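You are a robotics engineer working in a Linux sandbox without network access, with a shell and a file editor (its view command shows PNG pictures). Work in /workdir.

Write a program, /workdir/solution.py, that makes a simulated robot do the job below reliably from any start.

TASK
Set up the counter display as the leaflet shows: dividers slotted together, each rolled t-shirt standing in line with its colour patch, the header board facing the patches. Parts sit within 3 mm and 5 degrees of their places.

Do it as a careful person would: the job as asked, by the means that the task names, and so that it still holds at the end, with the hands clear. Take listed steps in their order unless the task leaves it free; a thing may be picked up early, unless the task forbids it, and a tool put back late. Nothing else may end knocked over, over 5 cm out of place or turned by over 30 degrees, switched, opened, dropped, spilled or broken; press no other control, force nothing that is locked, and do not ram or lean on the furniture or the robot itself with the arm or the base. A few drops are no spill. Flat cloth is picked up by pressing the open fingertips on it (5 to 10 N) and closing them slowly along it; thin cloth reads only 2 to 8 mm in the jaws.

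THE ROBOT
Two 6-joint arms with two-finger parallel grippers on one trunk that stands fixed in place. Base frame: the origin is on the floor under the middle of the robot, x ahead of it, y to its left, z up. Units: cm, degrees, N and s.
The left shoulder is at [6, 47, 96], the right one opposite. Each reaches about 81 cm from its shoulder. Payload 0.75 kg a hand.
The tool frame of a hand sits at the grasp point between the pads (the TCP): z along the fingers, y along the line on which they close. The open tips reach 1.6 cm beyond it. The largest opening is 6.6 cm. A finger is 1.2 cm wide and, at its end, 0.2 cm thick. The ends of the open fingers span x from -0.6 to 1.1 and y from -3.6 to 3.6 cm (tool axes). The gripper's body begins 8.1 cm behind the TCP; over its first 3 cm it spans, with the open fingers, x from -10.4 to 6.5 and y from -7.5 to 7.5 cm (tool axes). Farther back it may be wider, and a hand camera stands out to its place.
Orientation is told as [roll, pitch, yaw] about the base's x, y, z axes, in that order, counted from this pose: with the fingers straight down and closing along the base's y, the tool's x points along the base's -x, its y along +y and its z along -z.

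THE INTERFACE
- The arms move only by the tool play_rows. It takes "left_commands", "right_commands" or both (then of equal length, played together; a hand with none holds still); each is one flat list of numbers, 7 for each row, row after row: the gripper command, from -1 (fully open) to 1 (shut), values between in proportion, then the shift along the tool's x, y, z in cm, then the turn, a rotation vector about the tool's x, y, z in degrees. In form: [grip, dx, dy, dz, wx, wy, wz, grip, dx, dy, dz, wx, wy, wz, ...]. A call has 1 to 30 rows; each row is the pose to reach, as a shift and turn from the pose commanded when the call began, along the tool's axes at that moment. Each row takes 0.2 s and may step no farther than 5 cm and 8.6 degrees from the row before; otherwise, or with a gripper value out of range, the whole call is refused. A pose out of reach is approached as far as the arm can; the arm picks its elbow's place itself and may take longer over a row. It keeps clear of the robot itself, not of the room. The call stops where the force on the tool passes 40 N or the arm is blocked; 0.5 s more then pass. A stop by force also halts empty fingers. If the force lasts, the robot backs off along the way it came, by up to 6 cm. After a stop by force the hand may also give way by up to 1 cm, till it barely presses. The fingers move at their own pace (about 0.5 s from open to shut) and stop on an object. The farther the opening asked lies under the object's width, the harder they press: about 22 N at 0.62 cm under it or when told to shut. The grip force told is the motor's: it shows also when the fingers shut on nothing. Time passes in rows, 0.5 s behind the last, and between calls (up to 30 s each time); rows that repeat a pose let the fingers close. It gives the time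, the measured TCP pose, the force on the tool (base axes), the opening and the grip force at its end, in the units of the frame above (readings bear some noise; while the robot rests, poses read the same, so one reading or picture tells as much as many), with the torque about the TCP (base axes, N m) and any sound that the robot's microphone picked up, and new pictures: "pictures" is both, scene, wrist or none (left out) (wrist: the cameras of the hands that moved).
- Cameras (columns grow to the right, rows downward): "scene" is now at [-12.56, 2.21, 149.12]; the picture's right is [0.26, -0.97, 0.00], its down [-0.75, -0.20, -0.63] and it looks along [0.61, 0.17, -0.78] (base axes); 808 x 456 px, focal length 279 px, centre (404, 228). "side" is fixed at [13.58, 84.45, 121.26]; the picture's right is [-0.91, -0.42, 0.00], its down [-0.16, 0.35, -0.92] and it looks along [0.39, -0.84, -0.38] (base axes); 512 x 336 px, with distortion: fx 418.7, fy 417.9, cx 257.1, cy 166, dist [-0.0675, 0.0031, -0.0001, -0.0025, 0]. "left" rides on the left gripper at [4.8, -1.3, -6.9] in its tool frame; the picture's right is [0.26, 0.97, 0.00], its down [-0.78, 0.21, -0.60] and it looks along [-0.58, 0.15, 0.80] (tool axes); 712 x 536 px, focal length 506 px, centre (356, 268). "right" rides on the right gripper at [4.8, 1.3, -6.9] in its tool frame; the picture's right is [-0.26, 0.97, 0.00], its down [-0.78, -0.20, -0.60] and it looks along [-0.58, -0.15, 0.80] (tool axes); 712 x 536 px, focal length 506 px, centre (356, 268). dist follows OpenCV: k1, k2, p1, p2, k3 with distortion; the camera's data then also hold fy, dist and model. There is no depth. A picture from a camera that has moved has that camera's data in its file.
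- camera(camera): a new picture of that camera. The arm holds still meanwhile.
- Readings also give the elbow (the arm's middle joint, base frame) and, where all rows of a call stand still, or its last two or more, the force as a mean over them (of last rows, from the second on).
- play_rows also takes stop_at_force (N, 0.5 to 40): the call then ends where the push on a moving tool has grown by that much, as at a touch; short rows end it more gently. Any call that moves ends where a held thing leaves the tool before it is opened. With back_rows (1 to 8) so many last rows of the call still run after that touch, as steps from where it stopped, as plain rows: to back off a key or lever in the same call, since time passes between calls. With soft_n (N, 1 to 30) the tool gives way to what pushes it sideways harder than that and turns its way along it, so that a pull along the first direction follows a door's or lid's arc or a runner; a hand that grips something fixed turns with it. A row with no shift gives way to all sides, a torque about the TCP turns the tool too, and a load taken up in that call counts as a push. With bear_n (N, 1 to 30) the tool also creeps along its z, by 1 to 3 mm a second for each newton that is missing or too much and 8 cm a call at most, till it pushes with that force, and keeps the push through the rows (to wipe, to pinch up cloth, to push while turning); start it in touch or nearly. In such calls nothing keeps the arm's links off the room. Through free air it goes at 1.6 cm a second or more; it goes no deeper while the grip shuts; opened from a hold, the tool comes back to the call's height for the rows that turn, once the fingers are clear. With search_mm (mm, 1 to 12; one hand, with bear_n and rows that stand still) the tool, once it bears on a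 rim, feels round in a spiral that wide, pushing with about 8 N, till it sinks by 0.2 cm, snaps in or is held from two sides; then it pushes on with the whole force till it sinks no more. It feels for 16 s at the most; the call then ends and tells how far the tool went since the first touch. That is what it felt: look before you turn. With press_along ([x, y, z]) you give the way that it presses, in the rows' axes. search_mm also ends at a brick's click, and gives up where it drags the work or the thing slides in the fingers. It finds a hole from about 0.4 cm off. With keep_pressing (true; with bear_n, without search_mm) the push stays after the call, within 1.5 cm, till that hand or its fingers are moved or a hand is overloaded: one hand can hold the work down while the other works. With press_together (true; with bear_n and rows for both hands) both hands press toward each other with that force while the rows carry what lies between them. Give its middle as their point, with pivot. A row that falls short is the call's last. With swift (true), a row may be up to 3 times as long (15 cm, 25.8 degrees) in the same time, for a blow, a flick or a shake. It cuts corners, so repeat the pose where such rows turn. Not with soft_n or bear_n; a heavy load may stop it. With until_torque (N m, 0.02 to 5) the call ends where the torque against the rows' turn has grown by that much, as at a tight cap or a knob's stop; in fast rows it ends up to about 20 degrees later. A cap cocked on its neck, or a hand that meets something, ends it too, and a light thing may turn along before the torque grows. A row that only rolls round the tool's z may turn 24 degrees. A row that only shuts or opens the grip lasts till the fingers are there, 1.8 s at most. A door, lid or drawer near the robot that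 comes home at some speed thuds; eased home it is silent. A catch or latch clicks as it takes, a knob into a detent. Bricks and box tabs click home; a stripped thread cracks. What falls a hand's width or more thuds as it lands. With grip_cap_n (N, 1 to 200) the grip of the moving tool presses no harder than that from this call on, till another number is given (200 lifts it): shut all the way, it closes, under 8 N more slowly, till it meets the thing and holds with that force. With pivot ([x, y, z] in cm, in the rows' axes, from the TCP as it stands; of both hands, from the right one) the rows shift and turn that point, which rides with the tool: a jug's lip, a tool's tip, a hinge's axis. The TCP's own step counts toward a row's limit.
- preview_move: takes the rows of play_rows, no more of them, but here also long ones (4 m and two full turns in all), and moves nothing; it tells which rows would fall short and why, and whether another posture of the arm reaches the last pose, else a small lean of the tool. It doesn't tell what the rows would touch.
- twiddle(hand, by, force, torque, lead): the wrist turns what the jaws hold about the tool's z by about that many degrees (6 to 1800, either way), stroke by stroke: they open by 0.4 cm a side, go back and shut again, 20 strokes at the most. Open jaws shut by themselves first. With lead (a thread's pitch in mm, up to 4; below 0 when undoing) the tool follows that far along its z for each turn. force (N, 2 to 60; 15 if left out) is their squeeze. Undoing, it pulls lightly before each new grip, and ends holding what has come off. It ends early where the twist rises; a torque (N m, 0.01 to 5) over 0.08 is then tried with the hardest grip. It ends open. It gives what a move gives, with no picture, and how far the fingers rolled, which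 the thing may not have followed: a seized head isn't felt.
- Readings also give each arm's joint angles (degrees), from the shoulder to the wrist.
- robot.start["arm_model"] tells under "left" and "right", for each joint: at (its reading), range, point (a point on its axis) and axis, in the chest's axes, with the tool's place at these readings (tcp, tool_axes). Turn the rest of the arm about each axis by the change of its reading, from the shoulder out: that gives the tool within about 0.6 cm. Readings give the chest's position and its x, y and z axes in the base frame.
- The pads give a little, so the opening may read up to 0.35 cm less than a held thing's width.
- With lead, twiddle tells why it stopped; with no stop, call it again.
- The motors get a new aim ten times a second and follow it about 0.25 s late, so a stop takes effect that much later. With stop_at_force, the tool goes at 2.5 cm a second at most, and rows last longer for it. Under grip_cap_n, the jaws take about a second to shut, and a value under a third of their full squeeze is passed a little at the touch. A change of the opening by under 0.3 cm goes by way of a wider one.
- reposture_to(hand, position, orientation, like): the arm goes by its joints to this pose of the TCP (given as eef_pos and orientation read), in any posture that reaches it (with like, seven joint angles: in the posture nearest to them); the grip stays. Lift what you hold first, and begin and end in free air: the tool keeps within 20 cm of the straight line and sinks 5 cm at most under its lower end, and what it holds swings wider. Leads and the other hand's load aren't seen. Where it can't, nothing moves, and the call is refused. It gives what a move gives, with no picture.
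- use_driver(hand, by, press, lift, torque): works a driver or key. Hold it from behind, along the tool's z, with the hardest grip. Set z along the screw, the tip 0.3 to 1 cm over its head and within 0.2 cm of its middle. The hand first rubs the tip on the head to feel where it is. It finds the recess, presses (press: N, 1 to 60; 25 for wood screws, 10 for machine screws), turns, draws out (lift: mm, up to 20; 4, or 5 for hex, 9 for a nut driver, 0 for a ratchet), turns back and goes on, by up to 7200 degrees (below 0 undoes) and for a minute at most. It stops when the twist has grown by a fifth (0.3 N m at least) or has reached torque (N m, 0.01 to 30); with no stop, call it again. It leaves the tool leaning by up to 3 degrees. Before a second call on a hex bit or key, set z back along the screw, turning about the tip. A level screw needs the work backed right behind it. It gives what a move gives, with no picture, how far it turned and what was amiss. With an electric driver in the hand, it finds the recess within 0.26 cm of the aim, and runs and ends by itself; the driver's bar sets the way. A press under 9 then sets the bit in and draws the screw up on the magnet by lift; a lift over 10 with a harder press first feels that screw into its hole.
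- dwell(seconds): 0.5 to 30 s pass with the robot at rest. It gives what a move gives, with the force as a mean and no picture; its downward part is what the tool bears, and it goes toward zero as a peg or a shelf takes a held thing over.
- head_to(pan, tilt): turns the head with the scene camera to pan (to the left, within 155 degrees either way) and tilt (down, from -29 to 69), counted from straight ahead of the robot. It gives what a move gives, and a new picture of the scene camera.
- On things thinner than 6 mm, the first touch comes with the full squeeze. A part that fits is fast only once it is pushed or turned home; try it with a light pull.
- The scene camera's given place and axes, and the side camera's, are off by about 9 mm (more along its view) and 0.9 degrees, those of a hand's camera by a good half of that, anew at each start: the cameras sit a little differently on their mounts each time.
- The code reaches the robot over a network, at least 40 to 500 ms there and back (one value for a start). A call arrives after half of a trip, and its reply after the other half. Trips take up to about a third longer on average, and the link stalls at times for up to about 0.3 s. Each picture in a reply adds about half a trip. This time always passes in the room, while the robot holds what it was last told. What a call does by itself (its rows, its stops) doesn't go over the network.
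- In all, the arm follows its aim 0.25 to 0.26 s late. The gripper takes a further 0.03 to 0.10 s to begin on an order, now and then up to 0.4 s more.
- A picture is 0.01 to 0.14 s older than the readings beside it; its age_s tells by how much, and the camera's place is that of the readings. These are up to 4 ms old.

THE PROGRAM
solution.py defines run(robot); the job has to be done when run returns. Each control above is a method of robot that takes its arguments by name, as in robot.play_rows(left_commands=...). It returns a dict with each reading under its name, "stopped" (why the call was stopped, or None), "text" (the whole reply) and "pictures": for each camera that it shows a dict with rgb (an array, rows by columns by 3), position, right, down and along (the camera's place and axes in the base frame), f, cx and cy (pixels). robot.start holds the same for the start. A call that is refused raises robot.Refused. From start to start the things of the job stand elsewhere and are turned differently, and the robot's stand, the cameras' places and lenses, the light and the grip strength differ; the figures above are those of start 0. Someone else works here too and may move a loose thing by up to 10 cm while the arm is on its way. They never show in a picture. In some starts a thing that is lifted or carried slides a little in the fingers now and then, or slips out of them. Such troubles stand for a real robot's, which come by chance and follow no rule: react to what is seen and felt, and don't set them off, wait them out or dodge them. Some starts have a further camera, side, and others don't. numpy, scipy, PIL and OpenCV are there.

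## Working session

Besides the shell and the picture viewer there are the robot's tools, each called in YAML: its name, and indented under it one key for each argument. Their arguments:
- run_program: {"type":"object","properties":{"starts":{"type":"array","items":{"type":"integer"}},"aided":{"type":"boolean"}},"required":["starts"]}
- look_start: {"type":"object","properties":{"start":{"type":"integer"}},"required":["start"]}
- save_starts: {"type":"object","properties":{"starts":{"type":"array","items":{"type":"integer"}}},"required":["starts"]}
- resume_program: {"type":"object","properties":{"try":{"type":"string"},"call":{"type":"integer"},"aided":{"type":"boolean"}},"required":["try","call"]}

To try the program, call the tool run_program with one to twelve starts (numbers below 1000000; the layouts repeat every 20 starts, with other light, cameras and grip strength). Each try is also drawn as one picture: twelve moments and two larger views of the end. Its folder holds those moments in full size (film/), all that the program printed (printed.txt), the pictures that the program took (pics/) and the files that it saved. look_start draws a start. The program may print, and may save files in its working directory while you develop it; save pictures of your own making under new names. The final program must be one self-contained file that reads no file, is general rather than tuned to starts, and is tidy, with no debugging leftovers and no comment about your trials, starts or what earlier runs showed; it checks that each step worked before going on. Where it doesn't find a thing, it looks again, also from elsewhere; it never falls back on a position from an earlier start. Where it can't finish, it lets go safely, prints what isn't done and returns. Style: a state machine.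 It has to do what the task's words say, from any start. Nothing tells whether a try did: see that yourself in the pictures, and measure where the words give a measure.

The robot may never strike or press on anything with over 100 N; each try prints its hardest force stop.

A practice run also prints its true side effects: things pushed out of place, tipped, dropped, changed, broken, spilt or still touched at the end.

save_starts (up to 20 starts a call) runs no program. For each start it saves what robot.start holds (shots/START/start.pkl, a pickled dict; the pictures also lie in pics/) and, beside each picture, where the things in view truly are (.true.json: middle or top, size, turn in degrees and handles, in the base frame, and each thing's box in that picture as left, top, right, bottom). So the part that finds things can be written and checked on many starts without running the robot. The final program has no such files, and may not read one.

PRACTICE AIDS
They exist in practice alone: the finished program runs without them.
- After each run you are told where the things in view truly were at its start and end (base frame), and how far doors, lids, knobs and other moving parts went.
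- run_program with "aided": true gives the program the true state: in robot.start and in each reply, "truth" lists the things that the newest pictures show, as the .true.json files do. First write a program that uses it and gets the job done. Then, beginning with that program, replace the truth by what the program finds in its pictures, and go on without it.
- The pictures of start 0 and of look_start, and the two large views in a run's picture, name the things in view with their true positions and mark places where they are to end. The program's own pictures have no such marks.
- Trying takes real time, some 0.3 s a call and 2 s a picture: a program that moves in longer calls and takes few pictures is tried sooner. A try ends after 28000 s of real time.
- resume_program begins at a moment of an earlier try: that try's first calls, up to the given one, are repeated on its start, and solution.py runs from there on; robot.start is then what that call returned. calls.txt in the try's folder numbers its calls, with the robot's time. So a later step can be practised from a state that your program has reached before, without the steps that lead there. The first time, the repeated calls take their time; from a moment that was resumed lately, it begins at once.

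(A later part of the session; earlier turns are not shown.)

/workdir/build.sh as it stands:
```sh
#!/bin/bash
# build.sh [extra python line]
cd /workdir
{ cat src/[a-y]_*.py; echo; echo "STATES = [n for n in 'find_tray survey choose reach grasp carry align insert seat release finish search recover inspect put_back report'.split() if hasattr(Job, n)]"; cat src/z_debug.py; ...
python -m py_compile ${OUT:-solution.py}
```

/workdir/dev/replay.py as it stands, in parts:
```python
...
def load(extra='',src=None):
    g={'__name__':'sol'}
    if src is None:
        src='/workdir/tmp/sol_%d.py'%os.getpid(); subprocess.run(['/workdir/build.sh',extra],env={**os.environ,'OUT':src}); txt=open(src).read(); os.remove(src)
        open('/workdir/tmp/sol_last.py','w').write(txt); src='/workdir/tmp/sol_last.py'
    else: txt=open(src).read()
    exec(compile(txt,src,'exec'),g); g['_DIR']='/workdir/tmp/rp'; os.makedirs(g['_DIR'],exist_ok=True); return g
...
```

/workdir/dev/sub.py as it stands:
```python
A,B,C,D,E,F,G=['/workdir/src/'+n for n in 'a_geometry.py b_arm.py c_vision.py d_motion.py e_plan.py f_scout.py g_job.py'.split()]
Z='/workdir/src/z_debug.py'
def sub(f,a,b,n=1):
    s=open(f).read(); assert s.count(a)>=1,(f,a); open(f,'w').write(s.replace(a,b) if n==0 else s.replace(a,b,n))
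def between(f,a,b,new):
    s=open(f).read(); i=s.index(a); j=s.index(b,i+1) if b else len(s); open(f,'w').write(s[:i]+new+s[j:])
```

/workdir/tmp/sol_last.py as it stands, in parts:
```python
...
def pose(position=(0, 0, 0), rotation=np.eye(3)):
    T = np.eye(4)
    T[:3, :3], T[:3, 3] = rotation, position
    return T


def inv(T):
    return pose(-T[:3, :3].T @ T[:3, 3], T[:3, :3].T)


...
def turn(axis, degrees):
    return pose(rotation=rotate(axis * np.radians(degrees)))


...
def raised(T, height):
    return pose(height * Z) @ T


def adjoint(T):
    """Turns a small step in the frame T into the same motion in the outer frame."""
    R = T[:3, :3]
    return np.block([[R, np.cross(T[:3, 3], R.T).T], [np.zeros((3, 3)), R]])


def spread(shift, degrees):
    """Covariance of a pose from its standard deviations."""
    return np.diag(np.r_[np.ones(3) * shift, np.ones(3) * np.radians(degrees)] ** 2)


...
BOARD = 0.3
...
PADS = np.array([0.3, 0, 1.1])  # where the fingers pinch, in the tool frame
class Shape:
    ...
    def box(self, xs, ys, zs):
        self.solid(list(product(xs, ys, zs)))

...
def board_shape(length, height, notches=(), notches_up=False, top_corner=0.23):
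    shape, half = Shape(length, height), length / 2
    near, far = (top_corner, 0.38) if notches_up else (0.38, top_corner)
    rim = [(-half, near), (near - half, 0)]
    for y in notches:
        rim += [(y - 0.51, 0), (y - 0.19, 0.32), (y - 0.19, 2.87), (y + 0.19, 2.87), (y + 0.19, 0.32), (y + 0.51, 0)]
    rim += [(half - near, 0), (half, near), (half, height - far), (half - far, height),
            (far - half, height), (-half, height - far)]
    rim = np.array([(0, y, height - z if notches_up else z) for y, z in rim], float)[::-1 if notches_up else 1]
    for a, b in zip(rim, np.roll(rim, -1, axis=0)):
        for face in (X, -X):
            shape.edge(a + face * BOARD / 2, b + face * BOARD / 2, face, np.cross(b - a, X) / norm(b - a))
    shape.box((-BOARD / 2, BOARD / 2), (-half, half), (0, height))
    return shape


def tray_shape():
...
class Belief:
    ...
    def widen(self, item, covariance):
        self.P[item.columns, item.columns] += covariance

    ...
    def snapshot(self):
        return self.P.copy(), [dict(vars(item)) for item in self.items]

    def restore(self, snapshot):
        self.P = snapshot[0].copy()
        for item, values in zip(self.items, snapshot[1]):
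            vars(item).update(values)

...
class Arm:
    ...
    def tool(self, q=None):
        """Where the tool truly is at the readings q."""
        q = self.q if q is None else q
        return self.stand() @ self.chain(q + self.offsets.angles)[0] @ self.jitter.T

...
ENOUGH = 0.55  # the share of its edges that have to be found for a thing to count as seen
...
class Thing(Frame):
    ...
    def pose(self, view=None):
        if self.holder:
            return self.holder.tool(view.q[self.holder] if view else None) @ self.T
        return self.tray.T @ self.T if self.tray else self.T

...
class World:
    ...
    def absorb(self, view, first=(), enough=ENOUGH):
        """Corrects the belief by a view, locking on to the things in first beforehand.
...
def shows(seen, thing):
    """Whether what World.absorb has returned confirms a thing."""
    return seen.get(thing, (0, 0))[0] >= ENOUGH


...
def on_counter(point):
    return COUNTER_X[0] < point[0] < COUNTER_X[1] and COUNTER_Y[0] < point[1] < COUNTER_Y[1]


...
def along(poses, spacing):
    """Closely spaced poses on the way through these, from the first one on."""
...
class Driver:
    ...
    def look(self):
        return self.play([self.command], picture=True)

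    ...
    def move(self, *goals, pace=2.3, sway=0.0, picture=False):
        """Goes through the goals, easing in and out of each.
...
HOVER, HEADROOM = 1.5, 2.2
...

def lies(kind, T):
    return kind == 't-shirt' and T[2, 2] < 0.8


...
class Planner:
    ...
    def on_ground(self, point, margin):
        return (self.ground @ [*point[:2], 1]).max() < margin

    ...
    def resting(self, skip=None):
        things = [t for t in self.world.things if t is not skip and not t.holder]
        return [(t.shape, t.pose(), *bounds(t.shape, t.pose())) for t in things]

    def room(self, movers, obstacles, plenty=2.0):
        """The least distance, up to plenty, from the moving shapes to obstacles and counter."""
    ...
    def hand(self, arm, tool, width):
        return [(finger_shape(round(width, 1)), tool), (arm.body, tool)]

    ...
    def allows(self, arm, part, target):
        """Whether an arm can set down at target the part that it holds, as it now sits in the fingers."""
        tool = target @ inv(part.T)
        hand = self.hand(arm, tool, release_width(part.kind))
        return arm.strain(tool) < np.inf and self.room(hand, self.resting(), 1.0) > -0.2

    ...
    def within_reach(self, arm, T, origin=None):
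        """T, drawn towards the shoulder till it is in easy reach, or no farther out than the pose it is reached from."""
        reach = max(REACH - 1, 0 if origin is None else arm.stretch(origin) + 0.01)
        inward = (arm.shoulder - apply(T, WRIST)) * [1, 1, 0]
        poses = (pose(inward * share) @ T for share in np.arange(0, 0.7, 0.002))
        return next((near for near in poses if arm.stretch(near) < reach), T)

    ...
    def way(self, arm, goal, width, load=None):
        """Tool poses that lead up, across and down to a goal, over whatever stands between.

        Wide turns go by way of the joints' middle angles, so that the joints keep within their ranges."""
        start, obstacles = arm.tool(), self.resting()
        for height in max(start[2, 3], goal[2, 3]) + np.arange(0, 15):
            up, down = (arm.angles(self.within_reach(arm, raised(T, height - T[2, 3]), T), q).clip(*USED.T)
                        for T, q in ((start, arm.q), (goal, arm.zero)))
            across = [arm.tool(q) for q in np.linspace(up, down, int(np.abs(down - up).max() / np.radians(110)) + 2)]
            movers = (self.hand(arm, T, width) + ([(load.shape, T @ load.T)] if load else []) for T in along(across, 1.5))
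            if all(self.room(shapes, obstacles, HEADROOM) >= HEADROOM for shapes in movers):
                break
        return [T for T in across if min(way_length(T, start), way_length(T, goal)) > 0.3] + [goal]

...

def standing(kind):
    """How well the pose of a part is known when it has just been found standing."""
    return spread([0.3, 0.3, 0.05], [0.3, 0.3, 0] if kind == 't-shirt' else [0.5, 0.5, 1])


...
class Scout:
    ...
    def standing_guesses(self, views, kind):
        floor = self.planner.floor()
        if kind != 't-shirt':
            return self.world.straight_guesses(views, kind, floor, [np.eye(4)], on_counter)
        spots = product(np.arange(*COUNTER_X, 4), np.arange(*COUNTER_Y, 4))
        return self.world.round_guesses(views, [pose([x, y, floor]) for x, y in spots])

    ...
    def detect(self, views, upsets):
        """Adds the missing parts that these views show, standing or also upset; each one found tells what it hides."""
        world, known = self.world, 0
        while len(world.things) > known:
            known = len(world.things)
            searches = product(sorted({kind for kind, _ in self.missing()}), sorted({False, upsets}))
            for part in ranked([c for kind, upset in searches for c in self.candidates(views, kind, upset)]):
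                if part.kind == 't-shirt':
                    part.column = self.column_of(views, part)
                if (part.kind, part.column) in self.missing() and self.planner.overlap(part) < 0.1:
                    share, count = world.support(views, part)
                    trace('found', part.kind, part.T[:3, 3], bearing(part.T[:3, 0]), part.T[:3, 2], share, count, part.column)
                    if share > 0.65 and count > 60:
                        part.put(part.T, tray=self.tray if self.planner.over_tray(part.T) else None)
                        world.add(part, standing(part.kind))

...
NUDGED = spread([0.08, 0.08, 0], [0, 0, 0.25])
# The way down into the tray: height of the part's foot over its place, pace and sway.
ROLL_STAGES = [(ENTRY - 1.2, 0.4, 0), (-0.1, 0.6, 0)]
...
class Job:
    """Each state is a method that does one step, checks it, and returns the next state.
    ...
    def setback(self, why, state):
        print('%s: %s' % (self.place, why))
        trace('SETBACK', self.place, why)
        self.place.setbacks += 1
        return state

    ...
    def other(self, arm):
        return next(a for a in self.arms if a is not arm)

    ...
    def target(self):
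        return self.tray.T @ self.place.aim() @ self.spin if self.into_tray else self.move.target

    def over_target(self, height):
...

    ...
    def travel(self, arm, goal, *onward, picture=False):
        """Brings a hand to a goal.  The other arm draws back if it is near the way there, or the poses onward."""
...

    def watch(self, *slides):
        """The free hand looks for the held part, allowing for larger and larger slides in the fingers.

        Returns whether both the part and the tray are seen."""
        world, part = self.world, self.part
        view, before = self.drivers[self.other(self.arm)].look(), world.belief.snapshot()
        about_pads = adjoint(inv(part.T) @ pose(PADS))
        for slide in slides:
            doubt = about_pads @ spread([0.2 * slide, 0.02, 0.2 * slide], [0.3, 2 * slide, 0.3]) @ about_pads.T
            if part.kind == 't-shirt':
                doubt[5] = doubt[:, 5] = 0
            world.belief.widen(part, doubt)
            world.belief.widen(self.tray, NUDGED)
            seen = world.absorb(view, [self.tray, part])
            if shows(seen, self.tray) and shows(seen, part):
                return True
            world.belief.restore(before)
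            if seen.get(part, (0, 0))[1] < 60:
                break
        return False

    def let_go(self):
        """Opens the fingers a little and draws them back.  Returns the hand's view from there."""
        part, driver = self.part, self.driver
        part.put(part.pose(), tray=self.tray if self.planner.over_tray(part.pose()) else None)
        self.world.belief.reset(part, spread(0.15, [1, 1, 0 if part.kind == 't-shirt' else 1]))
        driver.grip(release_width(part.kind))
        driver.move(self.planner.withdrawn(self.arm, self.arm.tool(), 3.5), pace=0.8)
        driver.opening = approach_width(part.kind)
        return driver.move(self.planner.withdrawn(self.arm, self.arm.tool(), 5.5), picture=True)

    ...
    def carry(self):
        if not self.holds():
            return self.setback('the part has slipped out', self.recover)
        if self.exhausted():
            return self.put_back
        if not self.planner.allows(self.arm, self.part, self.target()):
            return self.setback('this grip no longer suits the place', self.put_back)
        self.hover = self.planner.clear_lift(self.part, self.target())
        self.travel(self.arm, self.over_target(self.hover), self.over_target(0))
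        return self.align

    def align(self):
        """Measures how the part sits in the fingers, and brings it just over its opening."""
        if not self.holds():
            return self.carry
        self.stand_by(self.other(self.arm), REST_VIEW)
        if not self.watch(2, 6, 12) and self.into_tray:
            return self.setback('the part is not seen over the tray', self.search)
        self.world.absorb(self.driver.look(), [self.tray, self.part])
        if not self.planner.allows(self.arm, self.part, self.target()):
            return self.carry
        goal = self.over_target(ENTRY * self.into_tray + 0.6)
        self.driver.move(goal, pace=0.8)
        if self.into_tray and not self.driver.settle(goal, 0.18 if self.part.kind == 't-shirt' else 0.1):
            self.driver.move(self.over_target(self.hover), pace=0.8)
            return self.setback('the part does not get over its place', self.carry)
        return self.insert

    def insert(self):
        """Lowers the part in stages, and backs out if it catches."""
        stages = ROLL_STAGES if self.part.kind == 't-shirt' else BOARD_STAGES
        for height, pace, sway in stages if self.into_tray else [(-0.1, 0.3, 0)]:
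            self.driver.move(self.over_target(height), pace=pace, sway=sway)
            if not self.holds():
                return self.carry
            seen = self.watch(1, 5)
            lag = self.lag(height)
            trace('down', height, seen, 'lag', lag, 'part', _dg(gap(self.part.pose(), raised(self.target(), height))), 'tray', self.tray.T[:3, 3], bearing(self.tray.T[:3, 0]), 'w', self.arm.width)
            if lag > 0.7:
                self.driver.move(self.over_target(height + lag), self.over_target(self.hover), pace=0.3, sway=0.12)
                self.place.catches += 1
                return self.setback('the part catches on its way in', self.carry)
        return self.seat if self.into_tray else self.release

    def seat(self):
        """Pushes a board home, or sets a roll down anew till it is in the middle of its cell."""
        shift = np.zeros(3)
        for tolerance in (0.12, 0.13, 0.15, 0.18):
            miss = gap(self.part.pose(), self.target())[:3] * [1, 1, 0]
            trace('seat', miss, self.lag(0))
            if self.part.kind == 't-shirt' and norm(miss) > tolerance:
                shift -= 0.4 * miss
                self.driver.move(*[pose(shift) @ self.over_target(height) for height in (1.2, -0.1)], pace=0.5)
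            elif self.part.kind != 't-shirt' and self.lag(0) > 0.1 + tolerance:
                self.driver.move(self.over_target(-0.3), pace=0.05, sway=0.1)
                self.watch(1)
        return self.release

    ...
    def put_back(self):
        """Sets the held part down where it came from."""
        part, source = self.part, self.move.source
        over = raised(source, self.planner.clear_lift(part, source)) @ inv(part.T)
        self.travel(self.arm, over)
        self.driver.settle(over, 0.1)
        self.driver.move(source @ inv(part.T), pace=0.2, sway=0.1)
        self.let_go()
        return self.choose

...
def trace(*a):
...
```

```bash
cd /workdir; cat > tmp/e1.py <<'E'
import sys; sys.path.insert(0,'dev')
from sub import *
sub(A,"""    shape.box((-BOARD / 2, BOARD / 2), (-half, half), (0, height))
    return shape
""","""    shape.box((-BOARD / 2, BOARD / 2), (-half, half), (0, height))
    shape.skin = np.vstack([shape.skin, np.outer(np.arange(1 - half, half), Y) + height / 2 * Z])
    return shape
""")
sub(E,"""def lies(kind, T):""","""def swing_room(kind):
    \"\"\"Extra room under a part that is carried: it may slide in the fingers, and a divider may swing one end far down.\"\"\"
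    return 7.0 if kind.endswith('divider') else 0.8


def lies(kind, T):""")
sub(E,"""        start, obstacles = arm.tool(), self.resting()
        for height""","""        start, obstacles = arm.tool(), self.resting()

        def movers(T):
            hanging = [(load.shape, raised(T @ load.T, -swing_room(load.kind)))] if load else []
            return self.hand(arm, T, width) + hanging
        for height""")
sub(E,"""            movers = (self.hand(arm, T, width) + ([(load.shape, T @ load.T)] if load else []) for T in along(across, 1.5))
            if all(self.room(shapes, obstacles, HEADROOM) >= HEADROOM for shapes in movers):
""","""            if all(self.room(movers(T), obstacles, HEADROOM) >= HEADROOM for T in along(across, 1.5)):
""")
sub(E,"""        return (self.ground @ [*point[:2], 1]).max() < margin""","""        return on_counter(point) and (self.ground is None or (self.ground @ [*point[:2], 1]).max() < margin)""")
sub(F,"""floor, [np.eye(4)], on_counter)""","""floor, [np.eye(4)], partial(self.planner.on_ground, margin=STRAY))""")
sub(F,"""if share > 0.65 and count > 60:""","""if share > 0.72 and count > 60 and self.planner.on_ground(part.T[:3, 3], STRAY + 10 * (part.kind == 't-shirt')):""")
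sub(F,"""def standing(kind):""","""STRAY = 10  # how far from the others a board may have got to


def standing(kind):""")
between(G,"    def watch(self","    def let_go",'''    def watch(self, *slips):
        """The free hand looks for the held part, trying ways in which it may have slipped till one is plainly right.

        A slip is a swing about the pads (degrees) and the size of a slide.  Returns whether tray and part are seen."""
        world, part, results = self.world, self.part, []
        view, before = self.drivers[self.other(self.arm)].look(), world.belief.snapshot()
        for swing, slide in slips:
            part.T = pose(PADS) @ turn(Y, swing) @ pose(-PADS) @ part.T
            about_pads = adjoint(inv(part.T) @ pose(PADS))
            doubt = about_pads @ spread([0.2 * slide, 0.02, 0.2 * slide], [0.3, 2 * slide, 0.3]) @ about_pads.T
            if part.kind == 't-shirt':
                doubt[5] = doubt[:, 5] = 0
            world.belief.widen(part, doubt)
            world.belief.widen(self.tray, NUDGED)
            seen = world.absorb(view, [self.tray, part])
            share, count = seen.get(part, (0, 0))
            results.append((share - 0.12 * bool(results), world.belief.snapshot()))
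            world.belief.restore(before)
            if not shows(seen, self.tray):
                return False, False
            if share > 0.75 or len(results) == 1 and count < 60:
                break
        share, best = max(results, key=lambda result: result[0])
        if share >= ENOUGH:
            world.belief.restore(best)
        return True, share >= ENOUGH

''')
sub(G,"""# The way down into the tray""","""SLIDES = [(0, 1), (0, 5)]
SWINGS = [(0, 2), (0, 6)] + [(sign * swing, 5) for swing in (15, 30, 45) for sign in (1, -1)]
# The way down into the tray""")
sub(G,"""        self.travel(self.arm, self.over_target(self.hover), self.over_target(0))
""","""        over = self.over_target(self.hover)
        high = self.planner.within_reach(self.arm, raised(over, swing_room(self.part.kind)), over)
        self.travel(self.arm, high, over, self.over_target(0))
""")
sub(G,"""        if not self.watch(2, 6, 12) and self.into_tray:
            return self.setback('the part is not seen over the tray', self.search)
        self.world.absorb(self.driver.look(), [self.tray, self.part])
        if not self.planner.allows(self.arm, self.part, self.target()):
            return self.carry
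""","""        tray_seen, part_seen = self.watch(*SWINGS)
        if self.into_tray and not tray_seen:
            return self.setback('the tray is not where it was', self.search)
        if self.into_tray and not part_seen:
            return self.setback('the part is not made out in the fingers', self.put_back)
        if not self.planner.allows(self.arm, self.part, self.target()):
            return self.carry
        self.world.absorb(self.driver.move(self.over_target(self.hover), pace=1.2, picture=True), [self.tray, self.part])
""")
sub(G,"seen = self.watch(1, 5)","seen = self.watch(*SLIDES)")
sub(G,"self.watch(1)","self.watch(*SLIDES)")
sub(G,'''        """Sets the held part down where it came from."""
        part, source = self.part, self.move.source
''','''        """Sets the held part down where it came from.  If it hangs too askew for that, the counter presses it level."""
        part, source = self.part, self.move.source
        if not self.planner.allows(self.arm, part, source):
            part.T = inv(self.move.grip)
''')
E
python tmp/e1.py; ./build.sh; cat dev/replay.py
```

```text
import sys,pickle,os,cv2,subprocess,numpy as np
sys.path[:0]=['/workdir/tmp']
np.set_printoptions(precision=2,suppress=True,linewidth=220)
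def picfiles(d,log=None):
    import glob
    log=log or pickle.load(open(d+'/log.pkl','rb'))[1]; out={}
    for c in ('left','right','scene','side'):
        fs=sorted(glob.glob(f'{d}/pics/*_{c}.png'),key=lambda f:int(os.path.basename(f).split('_')[0]))
        calls=[i+1 for i,l in enumerate(log) if c in l[2]['pictures']]
        out.update({(i,c):f for i,f in zip(calls[::-1],fs[::-1])})
    return out
class End(BaseException): pass
class Fake:
    class Refused(Exception): pass
    def __init__(s,d,upto=None): s.d=d; s.start,s.log=pickle.load(open(d+'/log.pkl','rb')); s.i=0; s.upto=upto or len(s.log); s.files=picfiles(d,s.log)
    def reply(s,i):
        r=dict(s.log[i-1][2]); r['pictures']={c:{**p,'rgb':cv2.imread(s.files[i,c])[:,:,::-1]} for c,p in r['pictures'].items()}; return r
    def __getattr__(s,n):
        def f(**k):
            if s.i>=s.upto: raise End()
            s.i+=1; o=s.log[s.i-1]
            if o[0]!=n or set(o[1])!=set(k) or o[1].get('pictures')!=k.get('pictures'): print('diverged at',s.i,n,list(k),o[0],list(o[1])); raise End()
            return s.reply(s.i)
        return f
def load(extra='',src=None):
    g={'__name__':'sol'}
    if src is None:
        src='/workdir/tmp/sol_%d.py'%os.getpid(); subprocess.run(['/workdir/build.sh',extra],env={**os.environ,'OUT':src}); txt=open(src).read(); os.remove(src)
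        open('/workdir/tmp/sol_last.py','w').write(txt); src='/workdir/tmp/sol_last.py'
    else: txt=open(src).read()
    exec(compile(txt,src,'exec'),g); g['_DIR']='/workdir/tmp/rp'; os.makedirs(g['_DIR'],exist_ok=True); return g
def replay(d,upto=None,extra='',src=None):
    g=load(extra,src); f=Fake(d,upto)
    try: g['run'](f)
    except End: pass
    return g,f
if __name__=='__main__':
    g,f=replay(sys.argv[1],int(sys.argv[2]) if len(sys.argv)>2 else None); print('\n'.join(g['_OUT']))
```

```bash
cd /workdir; (python dev/kin.py 014_start56 > tmp/kin56.txt 2>&1 &); ./build.sh "STOP_AFTER = lambda job, name: name == 'inspect' and len(job.steps) < 3"
```

```text
(no output)
```

run_program:
  starts: [55,63,64]

```text
start 55: the program ran to its end; ended at 714 s after 163 calls; force stops 0; side effects: none; picture: runs/015_start55/film.png
truly, at the start (base frame, cm): long divider middle [43.7, 33.0, 78.0], turned -90.0 degrees; long divider middle [59.3, 33.0, 78.0], turned -90.0 degrees; short divider middle [38.5, 33.0, 78.0], turned -90.0 degrees; short divider middle [48.9, 33.0, 78.0], turned -90.0 degrees; short divider middle [54.1, 33.0, 78.0], turned -90.0 degrees; header board middle [64.5, 33.0, 83.4], turned -90.0 degrees; rolled pink t-shirt middle [61.5, -29.1, 79.7], turned -115.0 degrees; rolled pink t-shirt middle [61.5, -13.5, 79.7], turned -90.0 degrees; rolled pink t-shirt middle [61.5, -21.3, 79.7], turned -65.0 degrees; rolled yellow t-shirt middle [61.5, -36.9, 79.7], turned -40.0 degrees; rolled yellow t-shirt middle [41.5, -13.5, 79.7], turned -140.0 degrees; rolled yellow t-shirt middle [51.5, -29.1, 79.7], turned -115.0 degrees; rolled green t-shirt middle [41.5, -36.9, 79.7], turned -90.0 degrees; rolled green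 t-shirt middle [41.5, -29.1, 79.7], turned -65.0 degrees; rolled green t-shirt middle [51.5, -36.9, 79.7], turned -40.0 degrees; rolled blue t-shirt middle [41.5, -21.3, 79.7], turned -140.0 degrees
truly, at the end (base frame, cm): long divider middle [53.9, 4.0, 78.6], turned -90.0 degrees; long divider middle [48.6, 4.0, 78.6], turned -90.0 degrees; short divider middle [51.2, -1.3, 78.6], turned 0.0 degrees; short divider middle [51.2, 9.3, 78.6], turned 0.0 degrees; short divider middle [51.3, 4.0, 78.6], turned 0.0 degrees; header board middle [64.5, 33.0, 83.4], turned -90.0 degrees; rolled pink t-shirt middle [61.5, -29.1, 79.7], turned -115.0 degrees; rolled pink t-shirt middle [61.5, -13.5, 79.7], turned -90.0 degrees; rolled pink t-shirt middle [61.5, -21.3, 79.7], turned -65.0 degrees; rolled yellow t-shirt middle [61.5, -36.9, 79.7], turned -40.0 degrees; rolled yellow t-shirt middle [41.5, -13.5, 79.7], turned -140.0 degrees; rolled yellow t-shirt middle [51.5, -29.1, 79.7], turned -115.0 degrees; rolled green t-shirt middle [41.5, -36.9, 79.7], turned -90.0 degrees; rolled green t-shirt middle [41.5, -29.1, 79.7], turned -65.0 degrees; rolled green t-shirt middle [51.5, -36.9, 79.7], turned -40.0 degrees; rolled blue t-shirt middle [41.5, -21.3, 79.7], turned -140.0 degrees
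calls 163 done 5 cpu 270

start 63: the program ran to its end; ended at 935 s after 206 calls; force stops 0; side effects: none; picture: runs/015_start63/film.png
truly, at the start (base frame, cm): long divider middle [43.7, 33.0, 78.0], turned -90.0 degrees; long divider middle [59.3, 33.0, 78.0], turned -90.0 degrees; short divider middle [38.5, 33.0, 78.0], turned -90.0 degrees; short divider middle [48.9, 33.0, 78.0], turned -90.0 degrees; short divider middle [54.1, 33.0, 78.0], turned -90.0 degrees; header board middle [64.5, 33.0, 83.4], turned -90.0 degrees; rolled pink t-shirt middle [61.5, -29.1, 79.7], turned -115.0 degrees; rolled pink t-shirt middle [61.5, -13.5, 79.7], turned -90.0 degrees; rolled pink t-shirt middle [61.5, -21.3, 79.7], turned -65.0 degrees; rolled yellow t-shirt middle [61.5, -36.9, 79.7], turned -40.0 degrees; rolled yellow t-shirt middle [41.5, -13.5, 79.7], turned -140.0 degrees; rolled yellow t-shirt middle [51.5, -29.1, 79.7], turned -115.0 degrees; rolled green t-shirt middle [41.5, -36.9, 79.7], turned -90.0 degrees; rolled green t-shirt middle [41.5, -29.1, 79.7], turned -65.0 degrees; rolled green t-shirt middle [51.5, -36.9, 79.7], turned -40.0 degrees; rolled blue t-shirt middle [41.5, -21.3, 79.7], turned -140.0 degrees
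truly, at the end (base frame, cm): long divider middle [53.9, 4.1, 78.6], turned -90.0 degrees; long divider middle [48.6, 4.1, 78.6], turned -90.0 degrees; short divider middle [51.3, -1.2, 78.6], turned 0.0 degrees; short divider middle [51.2, 9.4, 78.6], turned 0.0 degrees; short divider middle [51.2, 4.1, 78.6], turned 0.0 degrees; header board middle [64.5, 33.0, 83.4], turned -90.0 degrees; rolled pink t-shirt middle [61.5, -29.1, 79.7], turned -115.0 degrees; rolled pink t-shirt middle [61.5, -13.5, 79.7], turned -90.0 degrees; rolled pink t-shirt middle [61.5, -21.3, 79.7], turned -65.0 degrees; rolled yellow t-shirt middle [61.5, -36.9, 79.7], turned -40.0 degrees; rolled yellow t-shirt middle [41.5, -13.5, 79.7], turned -140.0 degrees; rolled yellow t-shirt middle [51.5, -29.1, 79.7], turned -115.0 degrees; rolled green t-shirt middle [41.5, -36.9, 79.7], turned -90.0 degrees; rolled green t-shirt middle [41.5, -29.1, 79.7], turned -65.0 degrees; rolled green t-shirt middle [51.5, -36.9, 79.7], turned -40.0 degrees; rolled blue t-shirt middle [41.5, -21.3, 79.7], turned -140.0 degrees
short divider at (-0.2, -5.3) in the tray: stopped in row 12 (left hand): the held thing left the tool; the commanded pose is now the measured one
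calls 206 done 5 cpu 394

start 64: the program ran to its end; ended at 741 s after 166 calls; force stops 0; side effects: none; picture: runs/015_start64/film.png
truly, at the start (base frame, cm): long divider middle [43.7, 33.0, 78.0], turned -90.0 degrees; long divider middle [59.3, 33.0, 78.0], turned -90.0 degrees; short divider middle [38.5, 33.0, 78.0], turned -90.0 degrees; short divider middle [48.9, 33.0, 78.0], turned -90.0 degrees; short divider middle [54.1, 33.0, 78.0], turned -90.0 degrees; header board middle [64.5, 33.0, 83.4], turned -90.0 degrees; rolled pink t-shirt middle [61.5, -29.1, 79.7], turned -115.0 degrees; rolled pink t-shirt middle [61.5, -13.5, 79.7], turned -90.0 degrees; rolled pink t-shirt middle [61.5, -21.3, 79.7], turned -65.0 degrees; rolled yellow t-shirt middle [61.5, -36.9, 79.7], turned -40.0 degrees; rolled yellow t-shirt middle [41.5, -13.5, 79.7], turned -140.0 degrees; rolled yellow t-shirt middle [51.5, -29.1, 79.7], turned -115.0 degrees; rolled green t-shirt middle [41.5, -36.9, 79.7], turned -90.0 degrees; rolled green t-shirt middle [41.5, -29.1, 79.7], turned -65.0 degrees; rolled green t-shirt middle [51.5, -36.9, 79.7], turned -40.0 degrees; rolled blue t-shirt middle [41.5, -21.3, 79.7], turned -140.0 degrees
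truly, at the end (base frame, cm): long divider middle [53.9, 3.9, 78.6], turned -90.0 degrees; long divider middle [48.6, 3.9, 78.6], turned -90.0 degrees; short divider middle [51.3, 9.3, 78.6], turned 0.0 degrees; short divider middle [51.2, 4.0, 78.6], turned 0.0 degrees; short divider middle [51.2, -1.4, 78.6], turned 0.0 degrees; header board middle [64.5, 33.0, 83.4], turned -90.0 degrees; rolled pink t-shirt middle [61.5, -29.1, 79.7], turned -115.0 degrees; rolled pink t-shirt middle [61.5, -13.5, 79.7], turned -90.0 degrees; rolled pink t-shirt middle [61.5, -21.3, 79.7], turned -65.0 degrees; rolled yellow t-shirt middle [61.5, -36.9, 79.7], turned -40.0 degrees; rolled yellow t-shirt middle [41.5, -13.5, 79.7], turned -140.0 degrees; rolled yellow t-shirt middle [51.5, -29.1, 79.7], turned -115.0 degrees; rolled green t-shirt middle [41.5, -36.9, 79.7], turned -90.0 degrees; rolled green t-shirt middle [41.5, -29.1, 79.7], turned -65.0 degrees; rolled green t-shirt middle [51.5, -36.9, 79.7], turned -40.0 degrees; rolled blue t-shirt middle [41.5, -21.3, 79.7], turned -140.0 degrees
calls 166 done 5 cpu 269
```

```bash
cd /workdir; for s in 55 63 64; do echo == $s; grep -E -A1 "carry -> align|SETB" runs/015_start$s/trace.txt | grep -v "^--" | grep -v "carry ->" | cut -c1-170;  grep -E "placed|inspected" runs/015_start$s/trace.txt | cut -c1-120; done; cat tmp/kin56.txt | cut -c1-200
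```

```text
== 55
 34  look 34 r cam 0.00 tr:0.95/911 lo*:0.80/180 [0.00 0.00 -0.01 -0.44 0.05 -0.22] 0.5s
 56  look 56 r cam 0.00 tr:0.96/849 lo*:0.80/206 [-0.02 0.03 -0.07 -0.29 -0.03 0.01] 0.6s
 88  look 88 r cam 0.00 tr:0.96/835 sh*:0.82/150 [0.01 0.02 -0.04 -0.42 0.29 -0.18] 0.6s
111  look 111 r cam 0.00 tr:0.96/831 sh*:0.82/148 [0.05 0.00 -0.03 -0.08 0.46 -0.31] 0.5s
135 STAND BY right 43 moved
 48 placed long divider [True True] [0.08 0.07] [0.06 0.05 -0.03 -0.05 -0.05 0.01]
 70 placed long divider [True True] [0.05 0.15] [0.01 -0.04 -0.00 0.06 0.13 0.04]
 81 inspected [[0.09 0.44] [0.04 0.05]]
103 placed short divider [True True] [0.07 0.11] [-0.04 0.03 -0.04 -0.10 -0.03 0.03]
125 placed short divider [True True] [0.10 0.21] [0.07 -0.03 -0.05 -0.19 0.06 0.06]
150 placed short divider [True True] [0.07 0.29] [-0.05 -0.03 -0.05 -0.22 -0.02 0.18]
163 inspected [[0.03 0.24] [0.04 0.09] [0.06 0.25]]
== 63
 33  look 33 r cam 0.01 tr:0.91/922 lo*:0.83/195 sh:0.61/49 sh:0.29/14 [-0.05 0.02 0.08 -0.67 -0.41 0.03] 0.9s
 56  look 56 r cam 0.00 tr:0.95/861 lo*:0.77/205 sh:0.40/15 [-0.03 0.02 -0.07 -0.46 0.01 0.22] 1.0s
 90  look 90 r cam 0.00 tr:0.94/843 sh*:0.81/149 [0.02 0.02 0.01 -0.56 0.40 -0.04] 0.5s
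115  look 115 r cam 0.00 tr:0.94/808 sh*:0.85/151 sh:0.43/14 [-0.04 0.00 0.43 -0.22 -2.13 -0.01] 1.0s
139 SETBACK short divider at (-0.2, -5.3) in the tray stopped in row 12 (left hand): the held thing left the tool; the commanded pose is now the measured one
139 recover -> search t=617 w 0.00
177 STAND BY right 43 moved
 47 placed long divider [True True] [0.08 0.27] [0.01 0.08 -0.00 -0.03 -0.22 -0.15]
 72 placed long divider [True True] [0.12 0.63] [-0.10 -0.10 -0.02 -0.06 0.62 0.09]
 83 inspected [[0.10 0.30] [0.09 0.29]]
107 placed short divider [True True] [0.07 0.27] [-0.06 -0.02 -0.04 -0.03 0.05 -0.26]
130 placed short divider [True True] [0.14 0.40] [0.08 -0.09 -0.07 -0.24 0.09 -0.31]
193 placed short divider [True True] [0.09 0.49] [0.06 0.06 -0.03 0.16 0.12 0.44]
206 inspected [[0.05 0.08] [0.04 0.82] [0.07 0.39]]
== 64
 34  look 34 r cam 0.01 tr:0.94/921 lo*:0.77/191 [-0.08 0.01 -0.01 -0.58 -0.17 -0.01] 0.6s
 56  look 56 r cam 0.00 tr:0.97/859 lo*:0.80/206 [-0.01 0.02 -0.14 -0.55 0.20 0.42] 0.6s
 89  look 89 r cam 0.01 tr:0.95/843 sh*:0.83/149 [-0.01 0.02 0.02 -0.44 0.54 -0.21] 0.5s
112  look 112 r cam 0.00 tr:0.95/786 sh*:0.85/154 [1.07 0.01 1.27 -0.22 11.35 0.27] 0.7s
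136 STAND BY right 43 moved
 48 placed long divider [True True] [0.07 1.47] [0.14 0.02 -0.00 -0.04 -1.47 0.03]
 71 placed long divider [True True] [0.11 0.58] [-0.07 -0.10 -0.01 -0.02 0.58 0.06]
 82 inspected [[0.08 1.06] [0.10 0.21]]
104 placed short divider [True True] [0.05 0.11] [-0.00 0.02 -0.04 -0.07 -0.06 0.07]
126 placed short divider [True True] [0.04 0.22] [-0.03 -0.01 -0.03 -0.15 0.16 0.02]
153 placed short divider [True True] [0.13 0.24] [0.04 -0.09 -0.10 -0.23 -0.03 0.00]
166 inspected [[0.06 1.21] [0.07 0.68] [0.12 0.10]]
  0 == plan left lo [44.09 32.94 74.98] -> [54.29 3.93 75.61] cost 3.87 tilt 25 grip [-0.00 3.19 4.12] yaw [-90.06 -90.03] str [38.45 57.88] q 27 112 36 47; 60 46 23 65;
 23 == plan left lo [59.71 32.95 74.96] -> [48.99 3.93 75.61] cost 17.25 tilt 45 grip [-0.00 7.07 4.99] yaw [-90.10 -90.03] str [54.49 48.49] q 55 63 47 77; 44 85 60 48;
 50 STAND BY right 58 moved
 56 == plan left sh [38.87 32.94 75.02] -> [51.64 9.23 75.61] cost 2.17 tilt 10 grip [0.00 0.60 4.14] yaw [-90.09 -0.03] str [35.11 57.37] q 20 120 16 39; 57 49 -7 69;
 77 == plan left sh [49.30 32.94 74.99] -> [51.64 3.93 75.61] cost 3.67 tilt 15 grip [0.00 -4.49 4.14] yaw [-90.03 -0.03] str [43.81 56.35] q 32 99 20 51; 54 54 -13 64;
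 99 == plan left sh [54.52 32.94 74.98] -> [51.64 -1.37 75.61] cost 6.17 tilt 30 grip [-0.00 -4.29 4.10] yaw [-90.09 -0.03] str [48.68 57.76] q 42 84 36 61; 60 46 -29 61;
105 STAND BY right 58 moved
108 STAND BY right 43 moved
124 STAND BY right 58 moved
130 STAND BY right 58 moved
136 == plan right t-0 [61.84 -29.21 75.04] -> [39.00 0.00 75.01] cost 0.27 tilt 8 grip [0.14 0.00 7.43] yaw [40.00 50.00] str [56.61 55.10] q 51 53 7 69; 47 61 2 65;
151 == plan left t-0 [39.00 -0.00 74.91] -> [56.94 11.88 75.61] cost 1.99 tilt 20 grip [-0.09 0.00 8.24] yaw [-50.00 -40.03] str [51.02 55.62] q 40 76 -3 46; 49 58 2 56;
153 STAND BY right 58 moved
159 STAND BY right 43 moved
170 == plan right t-0 [61.85 -21.41 75.01] -> [39.00 0.00 75.01] cost 0.60 tilt 12 grip [0.06 0.00 7.44] yaw [30.00 50.00] str [57.76 53.63] q 55 47 5 68; 44 67 2 58;
186 == plan left t-0 [39.00 -0.00 74.91] -> [51.64 11.88 75.61] cost 1.24 tilt 8 grip [0.14 0.00 8.23] yaw [-50.00 -30.03] str [55.39 55.74] q 48 59 -1 67; 48 57 -1 69;
188 STAND BY right 58 moved
194 STAND BY right 43 moved
205 == plan right t-0 [61.86 -13.59 75.01] -> [46.34 11.88 75.61] cost 7.31 tilt 40 grip [-0.48 0.00 8.14] yaw [70.00 49.97] str [55.46 58.13] q 52 59 44 48; 59 44 -4 38;
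222 == plan left t-1 [41.83 -13.58 75.02] -> [56.94 6.58 75.61] cost 6.14 tilt 36 grip [-0.40 0.00 8.17] yaw [-60.00 -80.03] str [58.44 56.90] q 60 42 1 44; 55 51 34 56;
224 STAND BY right 58 moved
230 STAND BY right 43 moved
241 == plan right t-1 [61.83 -37.03 75.02] -> [51.64 6.58 75.61] cost 6.37 tilt 40 grip [-0.48 0.00 8.14] yaw [60.00 49.97] str [49.46 57.08] q 41 82 52 49; 56 51 4 35;
260 == plan right t-1 [51.82 -29.21 75.02] -> [46.34 6.58 75.61] cost 4.58 tilt 32 grip [-0.33 0.00 8.19] yaw [70.00 39.97] str [43.16 56.62] q 29 101 46 43; 53 53 -9 45;
277 == plan right t-2 [51.83 -37.02 75.01] -> [56.94 1.28 75.61] cost 6.19 tilt 40 grip [-0.48 0.00 8.14] yaw [70.00 49.97] str [41.63 57.01] q 29 105 58 50; 56 51 13 35;
295 == plan right t-2 [41.83 -37.02 75.01] -> [51.64 1.28 75.61] cost 4.24 tilt 32 grip [-0.33 0.00 8.19] yaw [70.00 39.97] str [32.52 55.77] q 14 127 54 41; 51 57 -3 41;
312 == plan right t-2 [41.82 -29.20 75.03] -> [46.34 1.28 75.61] cost 3.19 tilt 24 grip [-0.17 0.00 8.23] yaw [80.00 49.97] str [36.26 54.91] q 17 118 38 41; 47 61 3 48;
328 == plan right t-3 [51.84 -13.59 75.02] -> [56.93 -4.02 75.61] cost 3.99 tilt 32 grip [-0.33 0.00 8.19] yaw [-0.00 49.97] str [48.52 56.11] q 37 85 -32 40; 52 56 13 43;
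344 == plan right t-3 [51.83 -21.40 75.02] -> [51.63 -4.02 75.61] cost 2.76 tilt 24 grip [-0.17 0.00 8.23] yaw [60.00 49.97] str [46.03 54.78] q 31 93 26 40; 47 62 8 48;
360 == plan right t-3 [41.83 -21.38 75.04] -> [46.33 -4.02 75.61] cost 2.98 tilt 16 grip [-0.01 0.00 7.84] yaw [70.00 49.97] str [40.11 53.82] q 22 109 20 40; 44 66 4 55;
380 STAND BY right 58 moved
386 == plan left he [64.89 32.93 75.00] -> [59.51 3.93 75.61] cost 10.25 tilt 60 grip [-0.00 4.80 14.71] yaw [-90.07 -90.03] str [59.87 57.91] q 66 29 59 96; 57 45 62 67;
410 STAND BY right 58 moved
runs/014_start56 left 0 moves 20 t 1232 cpu 261 
 min [ -14.  -26.   26.  -32.   29. -115.] at [386.  49. 389. 329. 260.  25.] 
 max [ 65.1  66.2 126.7  62.7 107.5  71.4  13.2   0. ] at [409. 387. 296. 403. 386. 121. 386. 376.]
```

```bash
cd /workdir; cat > tmp/swingtest.py <<'E'
STOP_AFTER = lambda job, name: name == 'inspect' and len(job.steps) < 3
_SW = [[-32, 0, -35, 25, 0], [-20, 0, 30, -25, -15]][int(np.random.default_rng().integers(2))]
_reach, _grasp = Job.reach, Job.grasp
def reach(self):
    self.swing = _SW.pop(0) if _SW and not self.place.setbacks else 0
    self.grip = self.grip @ pose(PADS) @ turn(Y, self.swing) @ pose(-PADS)
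    trace('SWING', self.swing)
    return _reach(self)
def grasp(self):
    source = self.part.pose()
    nx = _grasp(self)
    if self.swing and self.part.holder:
        self.move.source = source
        self.driver.move(raised(source, 11) @ self.grip)
        self.driver.move(raised(source, 11) @ self.move.grip)
    return nx
Job.reach, Job.grasp = reach, grasp
E
./build.sh "$(cat tmp/swingtest.py)"
```

```text
(no output)
```

run_program:
  starts: [0,1,2]

```text
start 0: the program ran to its end; ended at 1200 s after 262 calls; force stops 0; side effects: none; picture: runs/016_start0/film.png
truly, at the start (base frame, cm): long divider middle [43.7, 33.0, 78.0], turned -90.0 degrees; long divider middle [59.3, 33.0, 78.0], turned -90.0 degrees; short divider middle [38.5, 33.0, 78.0], turned -90.0 degrees; short divider middle [48.9, 33.0, 78.0], turned -90.0 degrees; short divider middle [54.1, 33.0, 78.0], turned -90.0 degrees; header board middle [64.5, 33.0, 83.4], turned -90.0 degrees; rolled pink t-shirt middle [61.5, -29.1, 79.7], turned -115.0 degrees; rolled pink t-shirt middle [61.5, -13.5, 79.7], turned -90.0 degrees; rolled pink t-shirt middle [61.5, -21.3, 79.7], turned -65.0 degrees; rolled yellow t-shirt middle [61.5, -36.9, 79.7], turned -40.0 degrees; rolled yellow t-shirt middle [41.5, -13.5, 79.7], turned -140.0 degrees; rolled yellow t-shirt middle [51.5, -29.1, 79.7], turned -115.0 degrees; rolled green t-shirt middle [41.5, -36.9, 79.7], turned -90.0 degrees; rolled green t-shirt middle [41.5, -29.1, 79.7], turned -65.0 degrees; rolled green t-shirt middle [51.5, -36.9, 79.7], turned -40.0 degrees; rolled blue t-shirt middle [41.5, -21.3, 79.7], turned -140.0 degrees
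truly, at the end (base frame, cm): long divider middle [54.0, 3.9, 78.6], turned 90.0 degrees; long divider middle [48.7, 3.9, 78.6], turned -90.0 degrees; short divider middle [51.3, 4.0, 78.6], turned 180.0 degrees; short divider middle [51.3, 9.3, 78.6], turned 0.0 degrees; short divider middle [51.3, -1.4, 78.6], turned 0.0 degrees; header board middle [65.1, 33.1, 83.4], turned -90.0 degrees; rolled pink t-shirt middle [61.5, -29.1, 79.7], turned -115.0 degrees; rolled pink t-shirt middle [61.5, -13.5, 79.7], turned -90.0 degrees; rolled pink t-shirt middle [61.5, -21.3, 79.7], turned -65.0 degrees; rolled yellow t-shirt middle [61.5, -36.9, 79.7], turned -40.0 degrees; rolled yellow t-shirt middle [41.5, -13.5, 79.7], turned -140.0 degrees; rolled yellow t-shirt middle [51.5, -29.1, 79.7], turned -115.0 degrees; rolled green t-shirt middle [41.5, -36.9, 79.7], turned -90.0 degrees; rolled green t-shirt middle [41.5, -29.1, 79.7], turned -65.0 degrees; rolled green t-shirt middle [51.5, -36.9, 79.7], turned -40.0 degrees; rolled blue t-shirt middle [41.5, -21.3, 79.7], turned -140.0 degrees
long divider at (2.4, 0.0) in the tray: this grip no longer suits the place
long divider at (-2.9, 0.0) in the tray: a part is not where it was
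short divider at (-0.2, 5.3) in the tray: this grip no longer suits the place
short divider at (-0.2, 0.0) in the tray: this grip no longer suits the place
calls 262 done 5 cpu 520

start 1: the program ran to its end; ended at 1008 s after 225 calls; force stops 0; side effects: none; picture: runs/016_start1/film.png
truly, at the start (base frame, cm): long divider middle [43.7, 33.0, 78.0], turned -90.0 degrees; long divider middle [59.3, 33.0, 78.0], turned -90.0 degrees; short divider middle [38.5, 33.0, 78.0], turned -90.0 degrees; short divider middle [48.9, 33.0, 78.0], turned -90.0 degrees; short divider middle [54.1, 33.0, 78.0], turned -90.0 degrees; header board middle [64.5, 33.0, 83.4], turned -90.0 degrees; rolled pink t-shirt middle [61.5, -29.1, 79.7], turned -115.0 degrees; rolled pink t-shirt middle [61.5, -13.5, 79.7], turned -90.0 degrees; rolled pink t-shirt middle [61.5, -21.3, 79.7], turned -65.0 degrees; rolled yellow t-shirt middle [61.5, -36.9, 79.7], turned -40.0 degrees; rolled yellow t-shirt middle [41.5, -13.5, 79.7], turned -140.0 degrees; rolled yellow t-shirt middle [51.5, -29.1, 79.7], turned -115.0 degrees; rolled green t-shirt middle [41.5, -36.9, 79.7], turned -90.0 degrees; rolled green t-shirt middle [41.5, -29.1, 79.7], turned -65.0 degrees; rolled green t-shirt middle [51.5, -36.9, 79.7], turned -40.0 degrees; rolled blue t-shirt middle [41.5, -21.3, 79.7], turned -140.0 degrees
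truly, at the end (base frame, cm): long divider middle [53.9, 4.1, 78.6], turned 90.0 degrees; long divider middle [48.6, 4.1, 78.6], turned -90.0 degrees; short divider middle [51.2, -1.2, 78.6], turned 0.0 degrees; short divider middle [51.3, 9.3, 78.6], turned 0.0 degrees; short divider middle [51.3, 4.0, 78.6], turned 0.0 degrees; header board middle [64.5, 33.0, 83.4], turned -90.0 degrees; rolled pink t-shirt middle [61.5, -29.1, 79.7], turned -115.0 degrees; rolled pink t-shirt middle [61.5, -13.5, 79.7], turned -90.0 degrees; rolled pink t-shirt middle [61.5, -21.3, 79.7], turned -65.0 degrees; rolled yellow t-shirt middle [61.5, -36.9, 79.7], turned -40.0 degrees; rolled yellow t-shirt middle [41.5, -13.5, 79.7], turned -140.0 degrees; rolled yellow t-shirt middle [51.5, -29.1, 79.7], turned -115.0 degrees; rolled green t-shirt middle [41.5, -36.9, 79.7], turned -90.0 degrees; rolled green t-shirt middle [41.5, -29.1, 79.7], turned -65.0 degrees; rolled green t-shirt middle [51.5, -36.9, 79.7], turned -40.0 degrees; rolled blue t-shirt middle [41.5, -21.3, 79.7], turned -140.0 degrees
long divider at (2.4, 0.0) in the tray: this grip no longer suits the place
short divider at (-0.2, 5.3) in the tray: this grip no longer suits the place
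short divider at (-0.2, 0.0) in the tray: this grip no longer suits the place
calls 225 done 5 cpu 386

start 2: the program ran to its end; ended at 1068 s after 222 calls; force stops 0; side effects: none; picture: runs/016_start2/film.png
truly, at the start (base frame, cm): long divider middle [43.7, 33.0, 78.0], turned -90.0 degrees; long divider middle [59.3, 33.0, 78.0], turned -90.0 degrees; short divider middle [38.5, 33.0, 78.0], turned -90.0 degrees; short divider middle [48.9, 33.0, 78.0], turned -90.0 degrees; short divider middle [54.1, 33.0, 78.0], turned -90.0 degrees; header board middle [64.5, 33.0, 83.4], turned -90.0 degrees; rolled pink t-shirt middle [61.5, -29.1, 79.7], turned -115.0 degrees; rolled pink t-shirt middle [61.5, -13.5, 79.7], turned -90.0 degrees; rolled pink t-shirt middle [61.5, -21.3, 79.7], turned -65.0 degrees; rolled yellow t-shirt middle [61.5, -36.9, 79.7], turned -40.0 degrees; rolled yellow t-shirt middle [41.5, -13.5, 79.7], turned -140.0 degrees; rolled yellow t-shirt middle [51.5, -29.1, 79.7], turned -115.0 degrees; rolled green t-shirt middle [41.5, -36.9, 79.7], turned -90.0 degrees; rolled green t-shirt middle [41.5, -29.1, 79.7], turned -65.0 degrees; rolled green t-shirt middle [51.5, -36.9, 79.7], turned -40.0 degrees; rolled blue t-shirt middle [41.5, -21.3, 79.7], turned -140.0 degrees
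truly, at the end (base frame, cm): long divider middle [54.0, 3.9, 78.6], turned -90.0 degrees; long divider middle [48.7, 3.9, 78.6], turned -90.0 degrees; short divider middle [51.3, 9.2, 78.6], turned 180.0 degrees; short divider middle [51.3, 3.9, 78.6], turned 0.0 degrees; short divider middle [51.3, -1.4, 78.6], turned 0.0 degrees; header board middle [64.5, 33.0, 83.4], turned -90.0 degrees; rolled pink t-shirt middle [61.5, -29.1, 79.7], turned -115.0 degrees; rolled pink t-shirt middle [61.5, -13.5, 79.7], turned -90.0 degrees; rolled pink t-shirt middle [61.5, -21.3, 79.7], turned -65.0 degrees; rolled yellow t-shirt middle [61.5, -36.9, 79.7], turned -40.0 degrees; rolled yellow t-shirt middle [41.5, -13.5, 79.7], turned -140.0 degrees; rolled yellow t-shirt middle [51.5, -29.1, 79.7], turned -115.0 degrees; rolled green t-shirt middle [41.5, -36.9, 79.7], turned -90.0 degrees; rolled green t-shirt middle [41.5, -29.1, 79.7], turned -65.0 degrees; rolled green t-shirt middle [51.5, -36.9, 79.7], turned -40.0 degrees; rolled blue t-shirt middle [41.5, -21.3, 79.7], turned -140.0 degrees
long divider at (2.4, 0.0) in the tray: this grip no longer suits the place
short divider at (-0.2, 5.3) in the tray: this grip no longer suits the place
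short divider at (-0.2, 0.0) in the tray: this grip no longer suits the place
calls 222 done 5 cpu 375
```

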